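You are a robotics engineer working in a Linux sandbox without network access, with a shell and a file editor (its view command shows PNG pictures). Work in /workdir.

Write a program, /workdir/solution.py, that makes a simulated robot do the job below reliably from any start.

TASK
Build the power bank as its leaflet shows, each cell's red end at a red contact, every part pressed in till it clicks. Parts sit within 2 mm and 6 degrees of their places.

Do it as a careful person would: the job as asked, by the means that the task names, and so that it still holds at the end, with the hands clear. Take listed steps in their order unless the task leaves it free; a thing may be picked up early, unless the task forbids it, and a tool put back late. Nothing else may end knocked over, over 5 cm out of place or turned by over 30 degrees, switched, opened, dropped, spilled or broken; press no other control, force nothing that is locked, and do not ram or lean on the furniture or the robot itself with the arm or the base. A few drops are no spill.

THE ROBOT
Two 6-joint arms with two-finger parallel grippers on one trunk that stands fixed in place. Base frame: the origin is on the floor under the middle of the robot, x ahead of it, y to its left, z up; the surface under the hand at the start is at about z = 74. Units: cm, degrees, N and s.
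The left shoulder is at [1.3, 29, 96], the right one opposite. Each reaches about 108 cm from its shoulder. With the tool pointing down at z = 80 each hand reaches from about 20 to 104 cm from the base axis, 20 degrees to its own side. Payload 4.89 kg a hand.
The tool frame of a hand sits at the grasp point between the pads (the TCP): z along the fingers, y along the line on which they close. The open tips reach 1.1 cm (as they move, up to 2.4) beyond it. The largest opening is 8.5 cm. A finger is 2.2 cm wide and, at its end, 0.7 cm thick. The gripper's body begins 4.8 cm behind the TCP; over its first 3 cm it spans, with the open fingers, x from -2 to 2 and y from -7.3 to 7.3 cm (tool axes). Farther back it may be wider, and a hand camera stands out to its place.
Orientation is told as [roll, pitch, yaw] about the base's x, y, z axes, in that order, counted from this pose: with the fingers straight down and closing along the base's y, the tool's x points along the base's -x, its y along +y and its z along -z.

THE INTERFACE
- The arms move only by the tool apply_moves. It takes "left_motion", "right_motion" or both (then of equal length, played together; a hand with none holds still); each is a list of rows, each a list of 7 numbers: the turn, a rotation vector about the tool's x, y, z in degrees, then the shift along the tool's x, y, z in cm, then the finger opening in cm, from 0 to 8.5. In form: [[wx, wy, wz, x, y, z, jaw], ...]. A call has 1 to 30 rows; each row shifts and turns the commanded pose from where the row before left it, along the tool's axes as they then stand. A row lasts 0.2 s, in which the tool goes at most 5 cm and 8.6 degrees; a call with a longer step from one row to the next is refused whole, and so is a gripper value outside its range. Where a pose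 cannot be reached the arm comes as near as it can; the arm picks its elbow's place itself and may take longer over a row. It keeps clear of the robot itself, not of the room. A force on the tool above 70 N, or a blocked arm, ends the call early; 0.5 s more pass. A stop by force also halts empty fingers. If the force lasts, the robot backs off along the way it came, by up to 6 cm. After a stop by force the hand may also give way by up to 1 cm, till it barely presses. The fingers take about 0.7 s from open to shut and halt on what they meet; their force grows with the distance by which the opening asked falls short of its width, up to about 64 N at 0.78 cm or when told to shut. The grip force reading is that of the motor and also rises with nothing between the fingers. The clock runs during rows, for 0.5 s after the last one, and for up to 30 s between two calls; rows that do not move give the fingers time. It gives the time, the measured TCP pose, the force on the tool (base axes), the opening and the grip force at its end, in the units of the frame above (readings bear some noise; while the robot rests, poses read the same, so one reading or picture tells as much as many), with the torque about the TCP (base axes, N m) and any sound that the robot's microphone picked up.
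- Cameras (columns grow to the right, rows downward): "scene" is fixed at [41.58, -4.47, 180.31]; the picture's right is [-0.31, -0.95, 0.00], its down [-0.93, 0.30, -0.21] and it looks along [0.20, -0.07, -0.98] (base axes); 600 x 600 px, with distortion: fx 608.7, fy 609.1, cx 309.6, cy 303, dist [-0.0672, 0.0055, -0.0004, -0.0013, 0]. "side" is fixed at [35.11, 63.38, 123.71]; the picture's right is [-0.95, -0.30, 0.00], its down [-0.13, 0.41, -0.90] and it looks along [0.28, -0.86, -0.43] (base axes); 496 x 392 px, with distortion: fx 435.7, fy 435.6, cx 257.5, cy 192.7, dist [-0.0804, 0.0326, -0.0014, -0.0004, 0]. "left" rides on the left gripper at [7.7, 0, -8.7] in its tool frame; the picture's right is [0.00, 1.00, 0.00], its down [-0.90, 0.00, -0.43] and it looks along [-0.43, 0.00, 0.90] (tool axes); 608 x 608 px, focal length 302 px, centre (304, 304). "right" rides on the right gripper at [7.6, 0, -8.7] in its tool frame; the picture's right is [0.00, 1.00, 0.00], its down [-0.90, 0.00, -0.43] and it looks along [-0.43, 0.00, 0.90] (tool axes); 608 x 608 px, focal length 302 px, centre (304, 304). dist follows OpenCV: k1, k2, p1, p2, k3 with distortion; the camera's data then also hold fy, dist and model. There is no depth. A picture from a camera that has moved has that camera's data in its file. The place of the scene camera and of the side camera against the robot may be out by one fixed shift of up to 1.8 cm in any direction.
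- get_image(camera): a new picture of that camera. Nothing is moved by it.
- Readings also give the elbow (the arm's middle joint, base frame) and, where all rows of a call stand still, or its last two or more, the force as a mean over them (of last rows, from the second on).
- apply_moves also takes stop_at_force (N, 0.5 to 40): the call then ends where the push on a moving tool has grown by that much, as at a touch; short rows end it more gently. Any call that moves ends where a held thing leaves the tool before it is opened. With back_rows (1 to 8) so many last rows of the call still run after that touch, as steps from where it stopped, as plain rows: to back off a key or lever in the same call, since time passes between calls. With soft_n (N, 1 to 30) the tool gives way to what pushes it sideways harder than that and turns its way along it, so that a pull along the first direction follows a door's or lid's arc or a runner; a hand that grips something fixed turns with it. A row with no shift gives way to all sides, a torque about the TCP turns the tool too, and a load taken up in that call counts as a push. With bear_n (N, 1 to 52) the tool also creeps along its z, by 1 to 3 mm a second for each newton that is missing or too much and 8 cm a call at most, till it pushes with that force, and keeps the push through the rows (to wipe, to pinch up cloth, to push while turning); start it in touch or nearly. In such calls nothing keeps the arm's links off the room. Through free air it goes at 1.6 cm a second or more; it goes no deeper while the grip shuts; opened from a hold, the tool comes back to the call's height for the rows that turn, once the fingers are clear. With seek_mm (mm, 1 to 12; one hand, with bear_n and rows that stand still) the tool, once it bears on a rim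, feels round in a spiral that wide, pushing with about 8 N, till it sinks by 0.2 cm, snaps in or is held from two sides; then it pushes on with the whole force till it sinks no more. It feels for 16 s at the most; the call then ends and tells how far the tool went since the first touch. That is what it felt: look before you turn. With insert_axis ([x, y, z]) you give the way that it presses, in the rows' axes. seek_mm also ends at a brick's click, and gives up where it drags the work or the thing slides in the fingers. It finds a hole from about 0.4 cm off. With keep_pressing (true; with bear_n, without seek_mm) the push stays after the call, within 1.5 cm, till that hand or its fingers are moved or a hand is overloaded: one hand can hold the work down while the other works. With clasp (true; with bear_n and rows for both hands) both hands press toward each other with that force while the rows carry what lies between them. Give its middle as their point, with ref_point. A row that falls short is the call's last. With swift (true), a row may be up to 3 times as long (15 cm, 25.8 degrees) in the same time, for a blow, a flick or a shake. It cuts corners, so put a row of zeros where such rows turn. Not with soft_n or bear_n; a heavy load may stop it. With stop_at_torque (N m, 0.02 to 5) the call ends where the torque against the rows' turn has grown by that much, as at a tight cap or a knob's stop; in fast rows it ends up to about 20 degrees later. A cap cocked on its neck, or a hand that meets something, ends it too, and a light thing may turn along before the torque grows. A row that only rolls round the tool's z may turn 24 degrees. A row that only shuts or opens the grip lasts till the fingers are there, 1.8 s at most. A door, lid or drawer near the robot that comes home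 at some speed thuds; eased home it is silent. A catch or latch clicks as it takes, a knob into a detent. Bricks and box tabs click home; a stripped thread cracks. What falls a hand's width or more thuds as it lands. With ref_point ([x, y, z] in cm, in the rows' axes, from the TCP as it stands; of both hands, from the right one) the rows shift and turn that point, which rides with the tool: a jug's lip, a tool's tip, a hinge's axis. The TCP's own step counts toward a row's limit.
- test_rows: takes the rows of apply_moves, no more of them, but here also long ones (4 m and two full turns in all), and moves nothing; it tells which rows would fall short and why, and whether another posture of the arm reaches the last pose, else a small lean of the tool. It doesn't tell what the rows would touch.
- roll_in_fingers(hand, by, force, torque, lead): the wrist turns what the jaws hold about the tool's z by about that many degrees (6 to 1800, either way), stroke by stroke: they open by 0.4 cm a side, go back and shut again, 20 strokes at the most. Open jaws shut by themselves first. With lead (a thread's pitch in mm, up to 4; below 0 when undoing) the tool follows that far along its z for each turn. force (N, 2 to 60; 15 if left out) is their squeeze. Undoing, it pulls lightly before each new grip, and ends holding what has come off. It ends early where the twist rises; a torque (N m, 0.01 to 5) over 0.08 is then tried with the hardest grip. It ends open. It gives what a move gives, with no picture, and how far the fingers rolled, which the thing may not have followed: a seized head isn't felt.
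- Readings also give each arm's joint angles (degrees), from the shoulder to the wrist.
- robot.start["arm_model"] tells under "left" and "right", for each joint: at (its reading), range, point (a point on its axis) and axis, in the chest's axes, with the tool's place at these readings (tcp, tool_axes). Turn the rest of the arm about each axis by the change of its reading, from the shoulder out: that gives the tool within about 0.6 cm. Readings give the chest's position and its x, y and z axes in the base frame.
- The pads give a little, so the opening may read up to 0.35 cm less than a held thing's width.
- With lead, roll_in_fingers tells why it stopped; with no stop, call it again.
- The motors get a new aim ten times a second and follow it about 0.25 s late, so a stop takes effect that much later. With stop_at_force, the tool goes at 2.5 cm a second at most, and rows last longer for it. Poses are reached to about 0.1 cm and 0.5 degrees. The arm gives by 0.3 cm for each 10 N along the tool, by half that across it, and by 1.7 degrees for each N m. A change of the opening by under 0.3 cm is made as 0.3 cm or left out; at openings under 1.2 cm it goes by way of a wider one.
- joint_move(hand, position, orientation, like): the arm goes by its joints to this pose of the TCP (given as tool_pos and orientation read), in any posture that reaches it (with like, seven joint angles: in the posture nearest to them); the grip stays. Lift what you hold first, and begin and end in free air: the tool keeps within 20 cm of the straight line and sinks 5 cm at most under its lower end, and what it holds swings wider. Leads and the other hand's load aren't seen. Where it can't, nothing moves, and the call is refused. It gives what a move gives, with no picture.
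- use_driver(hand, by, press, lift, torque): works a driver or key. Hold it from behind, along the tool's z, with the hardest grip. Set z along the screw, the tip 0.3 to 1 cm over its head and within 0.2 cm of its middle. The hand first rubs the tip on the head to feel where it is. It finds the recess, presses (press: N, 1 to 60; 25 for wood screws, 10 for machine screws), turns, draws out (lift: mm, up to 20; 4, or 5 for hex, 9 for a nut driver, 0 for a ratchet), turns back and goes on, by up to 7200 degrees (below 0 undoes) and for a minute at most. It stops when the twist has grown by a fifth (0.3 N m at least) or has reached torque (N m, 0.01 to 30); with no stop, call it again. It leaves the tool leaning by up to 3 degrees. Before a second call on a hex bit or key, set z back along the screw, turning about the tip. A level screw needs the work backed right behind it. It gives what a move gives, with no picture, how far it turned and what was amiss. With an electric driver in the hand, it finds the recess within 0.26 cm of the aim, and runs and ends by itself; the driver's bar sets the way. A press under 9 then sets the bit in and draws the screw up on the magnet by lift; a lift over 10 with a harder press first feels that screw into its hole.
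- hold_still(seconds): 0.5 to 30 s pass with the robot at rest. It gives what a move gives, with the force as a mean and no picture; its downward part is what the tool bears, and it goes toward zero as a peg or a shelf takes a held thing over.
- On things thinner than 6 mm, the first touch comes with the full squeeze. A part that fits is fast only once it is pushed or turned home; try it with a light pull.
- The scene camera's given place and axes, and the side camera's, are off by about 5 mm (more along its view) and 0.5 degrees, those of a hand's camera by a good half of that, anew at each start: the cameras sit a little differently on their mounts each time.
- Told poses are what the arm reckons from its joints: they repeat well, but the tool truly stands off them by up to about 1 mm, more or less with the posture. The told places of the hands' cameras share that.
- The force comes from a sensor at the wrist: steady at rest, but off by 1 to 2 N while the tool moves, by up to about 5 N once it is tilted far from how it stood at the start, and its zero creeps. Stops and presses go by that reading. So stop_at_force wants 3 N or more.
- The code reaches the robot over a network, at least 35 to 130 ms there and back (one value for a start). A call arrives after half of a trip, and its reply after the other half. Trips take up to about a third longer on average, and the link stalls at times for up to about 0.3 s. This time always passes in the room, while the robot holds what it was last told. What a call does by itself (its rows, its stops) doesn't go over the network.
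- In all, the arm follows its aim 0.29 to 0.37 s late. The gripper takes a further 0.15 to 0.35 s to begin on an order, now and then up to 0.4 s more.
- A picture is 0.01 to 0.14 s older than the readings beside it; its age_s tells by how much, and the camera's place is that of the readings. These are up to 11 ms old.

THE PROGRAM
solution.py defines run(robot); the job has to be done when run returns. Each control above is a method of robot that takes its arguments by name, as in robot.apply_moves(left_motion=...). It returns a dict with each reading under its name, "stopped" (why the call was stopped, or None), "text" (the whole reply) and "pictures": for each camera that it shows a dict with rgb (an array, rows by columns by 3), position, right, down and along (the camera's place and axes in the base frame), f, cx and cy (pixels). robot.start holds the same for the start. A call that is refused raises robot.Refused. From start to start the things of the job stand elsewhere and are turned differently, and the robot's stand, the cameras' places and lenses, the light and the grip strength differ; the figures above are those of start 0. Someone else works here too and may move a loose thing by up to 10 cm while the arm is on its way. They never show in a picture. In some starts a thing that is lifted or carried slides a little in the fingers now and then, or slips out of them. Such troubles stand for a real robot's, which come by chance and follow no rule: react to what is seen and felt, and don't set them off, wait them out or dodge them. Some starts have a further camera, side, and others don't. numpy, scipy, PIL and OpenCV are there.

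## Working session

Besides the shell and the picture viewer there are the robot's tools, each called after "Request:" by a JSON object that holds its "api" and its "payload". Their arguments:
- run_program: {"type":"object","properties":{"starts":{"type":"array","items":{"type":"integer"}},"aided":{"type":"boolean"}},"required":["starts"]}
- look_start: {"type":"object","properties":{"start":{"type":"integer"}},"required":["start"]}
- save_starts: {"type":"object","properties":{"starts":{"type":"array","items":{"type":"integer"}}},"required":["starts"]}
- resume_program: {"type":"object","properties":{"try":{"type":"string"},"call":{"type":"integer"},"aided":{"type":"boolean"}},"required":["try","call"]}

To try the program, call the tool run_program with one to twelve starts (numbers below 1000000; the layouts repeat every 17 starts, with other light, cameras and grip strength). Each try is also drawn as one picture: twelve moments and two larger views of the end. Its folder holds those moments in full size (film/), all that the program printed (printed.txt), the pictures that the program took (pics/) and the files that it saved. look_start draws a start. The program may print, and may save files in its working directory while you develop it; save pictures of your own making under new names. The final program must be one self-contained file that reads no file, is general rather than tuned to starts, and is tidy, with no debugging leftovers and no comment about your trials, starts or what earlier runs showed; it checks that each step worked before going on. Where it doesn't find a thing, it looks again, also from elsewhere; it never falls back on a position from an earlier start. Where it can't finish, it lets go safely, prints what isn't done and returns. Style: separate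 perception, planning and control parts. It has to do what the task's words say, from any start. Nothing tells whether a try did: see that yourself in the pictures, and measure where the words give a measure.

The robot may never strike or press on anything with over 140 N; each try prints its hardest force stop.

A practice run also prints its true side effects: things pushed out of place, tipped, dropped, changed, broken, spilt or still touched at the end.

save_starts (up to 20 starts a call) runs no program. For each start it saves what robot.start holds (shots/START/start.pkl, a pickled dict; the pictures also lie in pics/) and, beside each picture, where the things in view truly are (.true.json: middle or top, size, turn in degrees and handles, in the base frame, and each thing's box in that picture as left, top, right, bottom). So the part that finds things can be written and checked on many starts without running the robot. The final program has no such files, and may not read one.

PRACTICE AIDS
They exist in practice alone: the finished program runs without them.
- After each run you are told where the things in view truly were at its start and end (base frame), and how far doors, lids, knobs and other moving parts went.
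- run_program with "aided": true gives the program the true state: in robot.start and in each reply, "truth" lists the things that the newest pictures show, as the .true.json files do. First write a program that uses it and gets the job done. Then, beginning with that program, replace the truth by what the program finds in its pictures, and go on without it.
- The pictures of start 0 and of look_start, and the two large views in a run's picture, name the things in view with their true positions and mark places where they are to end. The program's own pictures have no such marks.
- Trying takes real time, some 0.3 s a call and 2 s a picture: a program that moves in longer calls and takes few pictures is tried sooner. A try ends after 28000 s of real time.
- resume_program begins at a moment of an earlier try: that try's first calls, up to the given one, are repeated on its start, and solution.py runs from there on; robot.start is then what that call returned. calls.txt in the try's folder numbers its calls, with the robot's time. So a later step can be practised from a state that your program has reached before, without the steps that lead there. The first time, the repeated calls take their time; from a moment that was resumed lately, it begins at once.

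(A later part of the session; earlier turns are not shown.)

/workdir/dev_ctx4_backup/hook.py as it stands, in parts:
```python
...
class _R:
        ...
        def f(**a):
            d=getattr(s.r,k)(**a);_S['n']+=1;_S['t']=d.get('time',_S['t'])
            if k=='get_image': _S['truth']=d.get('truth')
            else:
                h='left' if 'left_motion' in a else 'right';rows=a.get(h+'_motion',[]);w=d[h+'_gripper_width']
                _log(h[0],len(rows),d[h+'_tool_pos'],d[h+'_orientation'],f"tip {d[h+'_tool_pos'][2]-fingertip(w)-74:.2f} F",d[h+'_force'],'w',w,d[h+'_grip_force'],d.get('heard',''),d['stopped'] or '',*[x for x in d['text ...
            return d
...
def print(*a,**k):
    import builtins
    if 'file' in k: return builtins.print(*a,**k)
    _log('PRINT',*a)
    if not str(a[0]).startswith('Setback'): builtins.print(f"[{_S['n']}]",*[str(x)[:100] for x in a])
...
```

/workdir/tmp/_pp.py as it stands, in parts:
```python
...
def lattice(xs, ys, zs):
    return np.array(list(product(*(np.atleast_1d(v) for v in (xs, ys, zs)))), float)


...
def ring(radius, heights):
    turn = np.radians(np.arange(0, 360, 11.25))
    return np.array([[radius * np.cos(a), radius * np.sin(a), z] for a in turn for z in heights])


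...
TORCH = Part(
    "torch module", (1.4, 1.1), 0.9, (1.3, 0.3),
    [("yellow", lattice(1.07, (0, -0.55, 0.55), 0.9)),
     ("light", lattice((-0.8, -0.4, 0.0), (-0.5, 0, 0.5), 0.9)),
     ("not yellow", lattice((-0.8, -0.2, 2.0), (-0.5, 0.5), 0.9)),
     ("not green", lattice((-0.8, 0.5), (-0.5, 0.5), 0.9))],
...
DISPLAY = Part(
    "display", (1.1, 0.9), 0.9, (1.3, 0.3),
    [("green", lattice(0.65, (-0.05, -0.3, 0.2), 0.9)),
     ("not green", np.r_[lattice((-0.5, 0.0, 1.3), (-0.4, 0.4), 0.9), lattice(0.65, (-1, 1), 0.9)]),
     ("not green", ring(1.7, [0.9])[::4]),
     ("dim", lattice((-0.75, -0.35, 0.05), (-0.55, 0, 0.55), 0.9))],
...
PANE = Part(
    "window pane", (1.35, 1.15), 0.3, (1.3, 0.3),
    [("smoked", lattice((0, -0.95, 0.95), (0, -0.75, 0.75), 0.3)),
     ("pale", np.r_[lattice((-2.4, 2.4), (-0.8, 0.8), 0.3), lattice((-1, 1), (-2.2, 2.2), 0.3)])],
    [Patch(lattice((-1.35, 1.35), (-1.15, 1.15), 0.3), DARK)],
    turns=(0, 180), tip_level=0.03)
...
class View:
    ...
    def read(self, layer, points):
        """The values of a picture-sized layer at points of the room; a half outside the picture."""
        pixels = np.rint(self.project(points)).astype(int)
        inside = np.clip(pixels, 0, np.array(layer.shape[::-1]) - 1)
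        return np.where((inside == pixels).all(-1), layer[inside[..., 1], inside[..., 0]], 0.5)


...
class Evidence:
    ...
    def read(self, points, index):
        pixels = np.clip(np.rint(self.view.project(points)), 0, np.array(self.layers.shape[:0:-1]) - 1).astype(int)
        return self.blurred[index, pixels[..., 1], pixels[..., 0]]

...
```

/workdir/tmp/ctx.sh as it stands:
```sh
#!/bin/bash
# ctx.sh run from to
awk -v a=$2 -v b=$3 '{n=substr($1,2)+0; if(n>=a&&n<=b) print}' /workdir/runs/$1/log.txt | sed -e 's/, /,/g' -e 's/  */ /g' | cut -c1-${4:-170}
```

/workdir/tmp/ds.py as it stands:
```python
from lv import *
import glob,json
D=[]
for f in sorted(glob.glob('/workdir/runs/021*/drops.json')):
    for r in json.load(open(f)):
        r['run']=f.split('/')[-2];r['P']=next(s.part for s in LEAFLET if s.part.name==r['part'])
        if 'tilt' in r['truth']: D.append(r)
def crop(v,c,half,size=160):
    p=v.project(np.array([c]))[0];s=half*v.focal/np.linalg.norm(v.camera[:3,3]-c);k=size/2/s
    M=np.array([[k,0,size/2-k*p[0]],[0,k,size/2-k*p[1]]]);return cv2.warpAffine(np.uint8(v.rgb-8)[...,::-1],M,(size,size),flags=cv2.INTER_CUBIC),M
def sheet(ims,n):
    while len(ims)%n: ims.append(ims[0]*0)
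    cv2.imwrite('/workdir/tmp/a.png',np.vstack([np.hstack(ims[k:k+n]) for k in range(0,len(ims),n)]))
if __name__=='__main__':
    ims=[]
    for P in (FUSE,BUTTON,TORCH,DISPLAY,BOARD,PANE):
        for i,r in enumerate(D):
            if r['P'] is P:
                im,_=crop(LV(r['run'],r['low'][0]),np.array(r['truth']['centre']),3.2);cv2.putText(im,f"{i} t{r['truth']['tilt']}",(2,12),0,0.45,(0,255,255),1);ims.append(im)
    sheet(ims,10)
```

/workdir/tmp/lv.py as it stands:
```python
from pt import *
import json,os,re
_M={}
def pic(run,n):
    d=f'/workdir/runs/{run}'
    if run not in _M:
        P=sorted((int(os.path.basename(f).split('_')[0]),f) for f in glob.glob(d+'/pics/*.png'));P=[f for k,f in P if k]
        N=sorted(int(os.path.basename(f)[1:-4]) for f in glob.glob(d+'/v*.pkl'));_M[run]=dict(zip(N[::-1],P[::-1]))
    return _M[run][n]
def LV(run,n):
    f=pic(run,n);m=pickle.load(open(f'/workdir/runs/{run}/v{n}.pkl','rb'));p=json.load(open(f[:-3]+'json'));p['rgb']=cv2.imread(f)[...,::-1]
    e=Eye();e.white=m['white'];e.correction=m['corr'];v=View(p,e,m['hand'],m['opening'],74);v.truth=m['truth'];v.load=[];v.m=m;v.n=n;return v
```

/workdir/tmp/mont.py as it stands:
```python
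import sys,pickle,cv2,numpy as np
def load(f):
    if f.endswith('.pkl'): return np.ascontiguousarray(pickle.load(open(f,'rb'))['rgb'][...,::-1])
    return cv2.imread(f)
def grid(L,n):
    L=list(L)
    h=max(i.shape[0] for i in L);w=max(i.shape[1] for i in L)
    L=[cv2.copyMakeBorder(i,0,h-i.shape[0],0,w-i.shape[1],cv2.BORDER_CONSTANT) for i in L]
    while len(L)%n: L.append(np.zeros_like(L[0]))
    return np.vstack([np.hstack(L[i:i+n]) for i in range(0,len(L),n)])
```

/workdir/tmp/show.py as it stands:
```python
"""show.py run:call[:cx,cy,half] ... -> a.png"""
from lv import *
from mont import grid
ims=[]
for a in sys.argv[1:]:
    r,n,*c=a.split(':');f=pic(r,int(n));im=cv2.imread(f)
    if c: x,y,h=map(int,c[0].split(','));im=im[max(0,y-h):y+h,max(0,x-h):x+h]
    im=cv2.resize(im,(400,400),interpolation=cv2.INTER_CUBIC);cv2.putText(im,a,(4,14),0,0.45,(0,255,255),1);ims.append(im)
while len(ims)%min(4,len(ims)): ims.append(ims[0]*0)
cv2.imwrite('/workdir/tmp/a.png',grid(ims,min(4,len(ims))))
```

View /workdir/tmp/a.png

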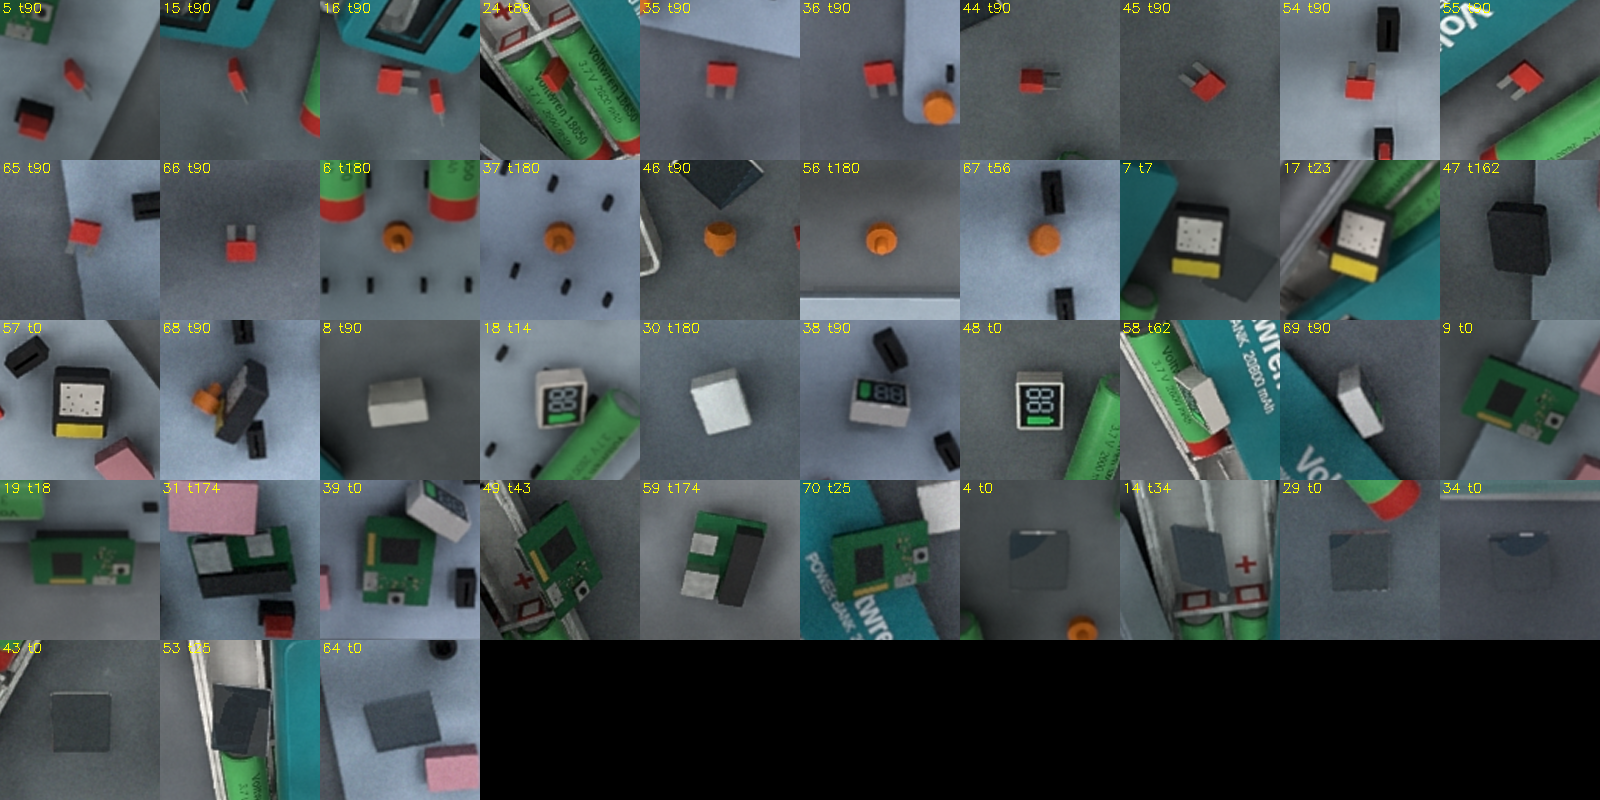

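```bash
cd /workdir; tmp/ctx.sh 021_start15 211 216 120; grep -h -A3 "fit window pane.*\[.*,.*\] (" runs/02[01]*/log.txt runs/01[67]*/log.txt | grep -E "^\[.*w (2\.[0-4]|1\.)" | awk '{print $4,$5,$6,$11,$15,$17,$18}' | head -40 | tr '\n' ';' | cut -c1-1500; cd tmp; python3 show.py 021_start15:206:304,240,90 021_start15:208:304,350,90 021_start15:215 021_start15:217
```

```text
[211] r 2 [80.14,-34.35,77.86] [0.3,-0.1,-97.0] tip 1.51 F [0.2,-0.1,1.3] w 1.79 0.3 
[212] r 4 [80.13,-34.36,81.14] [0.3,-0.1,-97.0] tip 4.79 F [0.1,0.2,-0.7] w 1.79 0.0 
[213] r 4 [74.73,-35.37,80.34] [0.3,-0.1,-89.0] tip 4.01 F [0.4,0.1,0.0] w 2.27 0.1 
[214] sight fuse 214 0.92 (74.49,-27.73,74.60) y90 | 0.91 (80.05,-27.71,74.60) y90
[215] r 3 [74.51,-28.33,80.12] [0.3,0.0,-90.1] tip 3.79 F [0.1,-0.3,0.2] w 2.27 0.0 
[216] fit fuse [214,216] (74.47,-27.72,74.49) y-90.0 p0.3 r-0.3 [0.92 0.88] err [-0.02 -0.03 -0.11] 0.0 tilt 0 
[75.06, -24.23, 77.66] 1.33 0.2] 2.28 19.3;[75.07, -24.21, 79.18] 2.85 0.1] 2.28 19.2;[80.13, -34.28, 77.76] 1.41 1.2] 2.0 0.7;[80.2, -34.35, 77.65] 1.32 -0.5] 2.27 18.5;[80.22, -34.36, 79.16] 2.83 -1.0] 2.27 18.5;[85.13, -24.35, 77.61] 1.28 -0.2] 2.27 16.7;[85.12, -24.37, 79.1] 2.77 -1.2] 2.27 16.2;[79.31, -30.46, 77.64] 1.31 0.3] 2.28 16.0;[79.3, -30.48, 79.14] 2.81 0.3] 2.28 16.1;[80.08, -25.28, 77.63] 1.30 0.5] 2.28 16.0;[80.1, -25.26, 79.09] 2.76 -1.0] 2.28 15.1;[75.09, -24.23, 77.66] 1.33 0.1] 2.28 20.0;[75.08, -24.25, 79.15] 2.82 -0.4] 2.28 20.3;[80.14, -34.35, 77.86] 1.51 1.1] 1.79 0.6;[85.13, -24.31, 77.7] 1.37 -0.4] 2.27 16.1;[85.13, -24.3, 79.2] 2.87 -1.4] 2.27 15.9;[75.11, -34.37, 77.66] 1.33 0.1] 2.29 16.4;[75.09, -34.37, 79.15] 2.82 -0.9] 2.29 16.3;[80.13, -24.3, 77.69] 1.36 -0.5] 2.29 22.2;[80.1, -24.33, 79.19] 2.86 -0.3] 2.29 22.3;[80.16, -24.34, 77.71] 1.38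 0.3] 2.32 20.4;[80.13, -24.33, 79.15] 2.82 0.1] 2.32 19.8;[79.45, -30.26, 77.68] 1.35 0.4] 2.32 16.5;[79.43, -30.22, 79.16] 2.83 0.1] 2.32 16.3;[82.61, -29.32, 77.77] 1.37 2.8] 2.27 18.3;[80.12, -25.26, 77.69] 1.29 -0.2] 2.31 17.0;[73.71, -35.39, 77.73] 1.33 0.5] 2.27 16.7;[75.19, -24.29, 77.71] 1.31 1.2] 2.28 19.4;[75.18, -24.31, 77.65] 1.32 0.6] 2.28 19.4;[75.16, -24.34, 79.19] 2.86 -0.4] 2.28 19.1;[85.22, -29.28, 77.62] 1.29 0.1] 2.29 16.4;[85.2, -29.26, 79.04] 2.71 -0.5] 2.29 16.9;[61.84, -21.63, 76.39] 0.06 2.6] 2.29 19.2;[61.78, -21.66, 77.76] 1.43 -0.3] 2.29 20.1;[80.09, -24.34, 77.62] 1.29 0.0] 2.2Traceback (most recent call last):
  File "/workdir/tmp/show.py", line 6, in <module>
    r,n,*c=a.split(':');f=pic(r,int(n));im=cv2.imread(f)
                          ~~~^^^^^^^^^^
  File "/workdir/tmp/lv.py", line 9, in pic
    return _M[run][n]
           ~~~~~~~^^^
KeyError: 215
```

View /workdir/tmp/a.png

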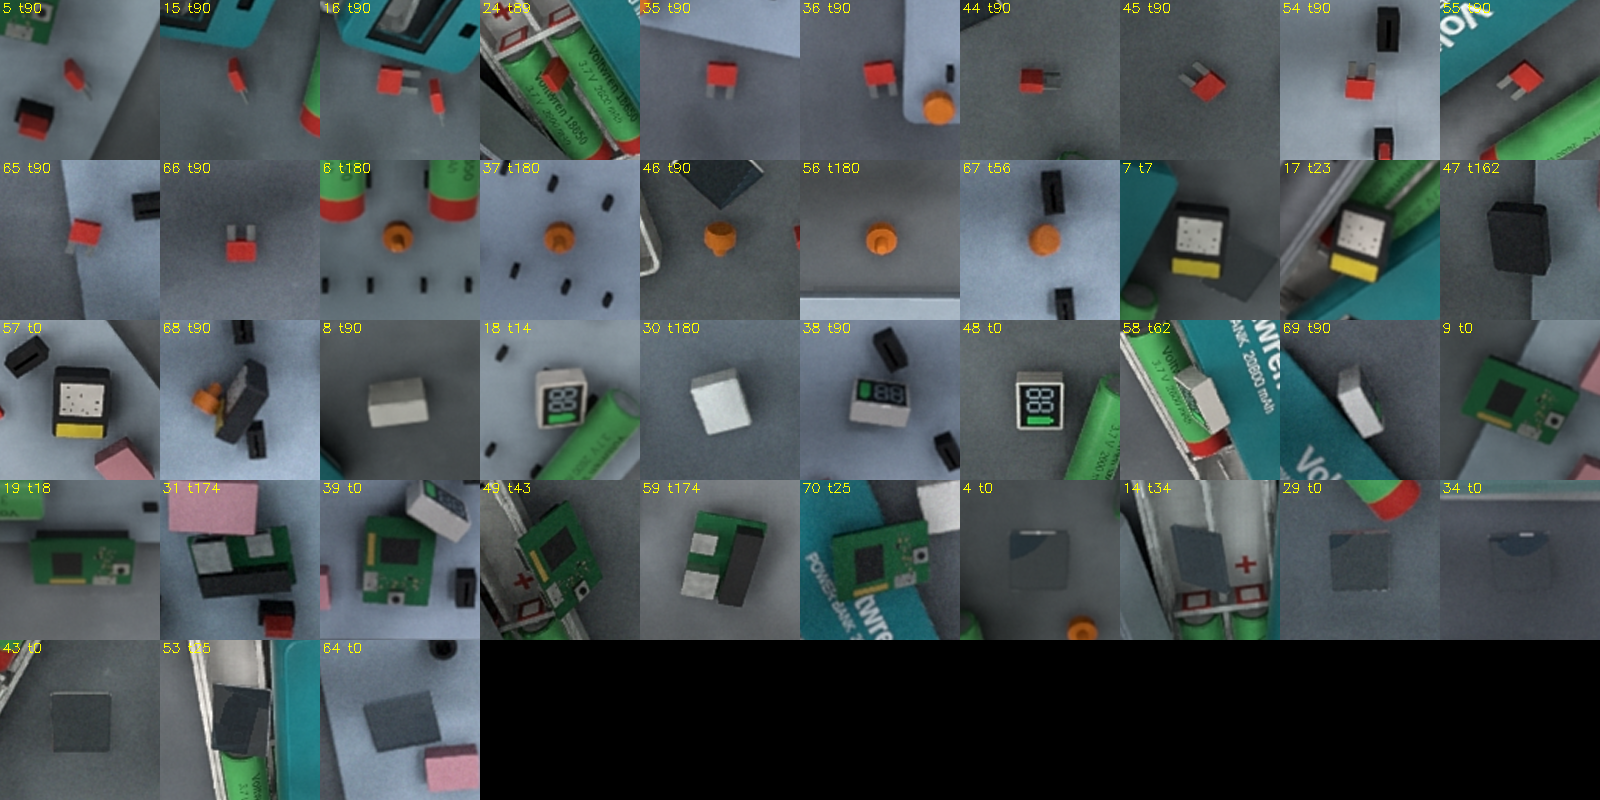

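```bash
cd /workdir; n=$(grep "===== 15" runs/020_start15/log.txt | sed 's/\].*//;s/\[//'); tmp/ctx.sh 020_start15 $((n+1)) $((n+18)) 125; cd tmp; python3 show.py 021_start15:206:304,240,90 021_start15:208:304,350,90 021_start15:214 020_start15:$(grep "sight window" ../runs/020_start15/log.txt | sed -n 2p | sed 's/\].*//;s/\[//')
```

```text
[502] r 13 [79.12,-41.45,80.28] [-0.2,0.2,-97.8] tip 4.02 F [0.0,0.6,0.2] w 3.47 0.2 
[503] sight window pane 503 0.80 (80.06,-34.33,75.30) y83.0
[504] r 4 [80.1,-34.3,79.53] [0.2,0.0,-96.9] tip 3.27 F [-0.3,0.3,-0.1] w 3.47 0.1 
[505] fit window pane [503,505] (80.06,-34.32,75.22) y-97.1 p1.1 r0.1 [0.79 0.75] err [-0.04 -0.03 -0.03] -0.1 tilt 0 
[506] r 3 [80.09,-34.28,77.69] [0.2,0.0,-96.9] tip 1.43 F [-0.2,0.7,0.1] w 3.47 0.0 
[507] r 3 [80.13,-34.28,77.76] [0.3,0.0,-96.9] tip 1.41 F [1.8,0.5,1.2] w 2.0 0.7 
[507] PRINT Setback: the fingers did not close on the window pane
[508] r 2 [80.13,-34.29,77.75] [0.3,0.0,-96.9] tip 1.40 F [1.7,0.4,1.0] w 2.0 0.8 
[509] r 5 [80.19,-34.33,83.26] [0.2,0.0,-96.9] tip 6.91 F [0.5,0.7,-0.8] w 2.0 0.0 
[510] r 4 [79.15,-41.25,80.43] [0.2,0.0,-96.9] tip 4.17 F [-0.2,0.9,-0.3] w 3.47 0.0 
[511] sight window pane 511 0.89 (80.22,-34.40,75.30) y83.2
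[512] r 4 [80.24,-34.39,79.49] [0.2,0.0,-96.9] tip 3.23 F [-0.3,0.3,-0.4] w 3.47 0.1 
[513] fit window pane [511,513] (80.22,-34.39,75.20) y-96.9 p0.8 r0.2 [0.88 0.79] err [ 0.02 -0.09 -0.05] 0.1 tilt 0 
[514] r 3 [80.2,-34.35,77.65] [0.2,0.0,-96.9] tip 1.39 F [-0.1,0.3,-0.1] w 3.47 0.0 
[515] r 3 [80.2,-34.35,77.65] [0.2,0.0,-96.9] tip 1.32 F [0.2,0.5,-0.5] w 2.27 18.5 
[516] r 3 [80.22,-34.36,79.16] [0.2,0.0,-96.9] tip 2.83 F [0.1,0.7,-1.0] w 2.27 18.5 
[517] r 13 [43.44,-15.46,81.34] [-0.2,-0.1,-90.3] tip 5.01 F [-0.1,0.6,-0.6] w 2.27 18.6 
[518] fit top cover [518] (44.07,-8.00,77.19) y-90.4 p0.0 r0.0 [0.87] err [-0.03 0. -0.16] -0.4 tilt 0 
[519] r 2 [43.45,-15.47,81.34] [-0.2,-0.1,-90.3] tip 5.01 F [0.2,0.7,-0.7] w 2.27 18.6 
```

View /workdir/tmp/a.png

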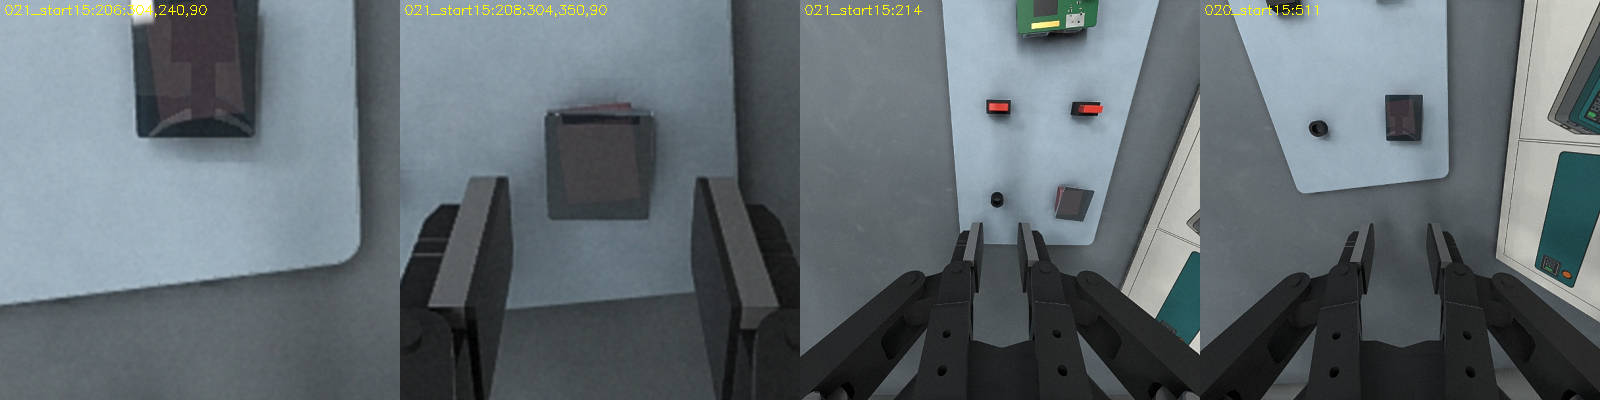

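```bash
cd /workdir
cd tmp; cat > t.py <<'E'
from ds import *
for P in (TORCH,DISPLAY,PANE):
    for i,r in enumerate(D):
        if r['P'] is P:
            s=f"{i} {P.name[:5]} t{r['truth']['tilt']:3d} "
            for n in r['low']+r['high'][:2]:
                v=LV(r['run'],n);c=np.array(r['truth']['centre']);g=np.arange(-.5,.51,.1)
                L=np.log(v.image);f=lambda pts:np.median([[v.read(L[...,k],pts)] for k in range(3)],axis=(1,2))
                a=f(lattice(g,g,0)+c);b=f(ring(2.6,[0])+[*c[:2],74.2])
                s+=f"| {a.mean():5.2f} {a[0]-a[2]:5.2f} bg {b.mean():5.2f} " if P is not PANE else f"| {(a-b).mean():5.2f} {(a-b)[0]-(a-b)[2]:5.2f}"
            print(s)
E
python3 t.py
```

```text
7 torch t  7 |  0.48  0.12 bg -0.36 |  0.71  0.11 bg -0.26 |  0.87  0.11 bg  0.11 |  0.60  0.12 bg -0.26 |  0.72  0.11 bg -0.20 
17 torch t 23 |  0.50  0.12 bg -0.36 |  0.42  0.17 bg -0.33 |  0.57  0.13 bg -0.02 |  0.62  0.12 bg -0.17 |  0.43  0.14 bg -0.22 
47 torch t162 | -0.92  0.00 bg -0.09 | -0.43  0.04 bg  0.08 | -0.33  0.03 bg  0.16 | -0.90  0.00 bg -0.13 | -0.48  0.05 bg  0.04 
57 torch t  0 |  0.49  0.12 bg  0.16 |  0.81  0.12 bg  0.48 |  0.69  0.12 bg  0.39 |  0.73  0.12 bg  0.29 |  0.70  0.11 bg  0.38 
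68 torch t 90 | -0.81  0.03 bg  0.12 | -0.95 -0.05 bg  0.10 | -0.33  0.07 bg  0.28 | -0.76  0.04 bg  0.22 | -1.27 -0.10 bg -0.04 
8 displ t 90 |  0.10  0.13 bg -0.18 |  0.82  0.10 bg  0.16 |  0.77  0.12 bg  0.11 |  0.13  0.13 bg -0.06 |  0.74  0.10 bg  0.11 
18 displ t 14 | -0.21 -0.08 bg  0.25 |  0.22  0.05 bg  0.21 | -0.25 -0.35 bg  0.35 | -0.18 -0.09 bg  0.30 |  0.30  0.02 bg  0.38 
30 displ t180 |  0.63  0.14 bg -0.10 |  0.73  0.14 bg  0.09 |  0.70  0.14 bg  0.05 |  0.62  0.14 bg -0.05 |  0.77  0.14 bg  0.10 
38 displ t 90 | -0.49 -0.10 bg  0.13 |  0.72  0.14 bg  0.41 |  0.84  0.13 bg  0.52 | -0.49 -0.10 bg  0.24 |  0.86  0.13 bg  0.56 
48 displ t  0 | -0.18 -0.14 bg -0.05 | -0.67 -0.16 bg  0.05 | -0.33 -0.10 bg  0.18 | -0.29 -0.11 bg -0.03 | -0.27 -0.10 bg  0.13 
58 displ t 62 |  0.52  0.12 bg  0.07 |  0.81  0.11 bg  0.25 | -1.14 -0.27 bg -0.02 |  0.59  0.12 bg -0.01 |  0.80  0.11 bg  0.26 
69 displ t 90 |  0.49  0.13 bg -0.29 |  0.69  0.12 bg  0.00 |  0.40  0.09 bg  0.00 |  0.56  0.13 bg -0.20 |  0.75  0.13 bg  0.04 
4 windo t  0 | -0.14 -0.01| -0.57 -0.04| -0.40 -0.02| -0.23 -0.02| -0.57 -0.04
14 windo t 34 | -0.47 -0.15| -0.57  0.16| -0.78 -0.05| -0.48 -0.10| -0.59  0.18
29 windo t  0 | -0.26  0.00| -0.59 -0.00| -0.47 -0.00| -0.33 -0.01| -0.61 -0.03
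34 windo t  0 | -0.11  0.00| -0.55 -0.01| -0.72 -0.01| -0.44 -0.06| -0.62 -0.04
43 windo t  0 | -0.30 -0.03| -0.72 -0.12| -0.30  0.02| -0.42 -0.01| -0.70 -0.13
53 windo t 25 | -0.68  0.19| -0.75  0.22| -0.58 -0.02| -0.79  0.03| -0.76  0.24
64 windo t  0 | -0.51 -0.06| -0.56 -0.01| -0.52 -0.02| -0.66 -0.02
```

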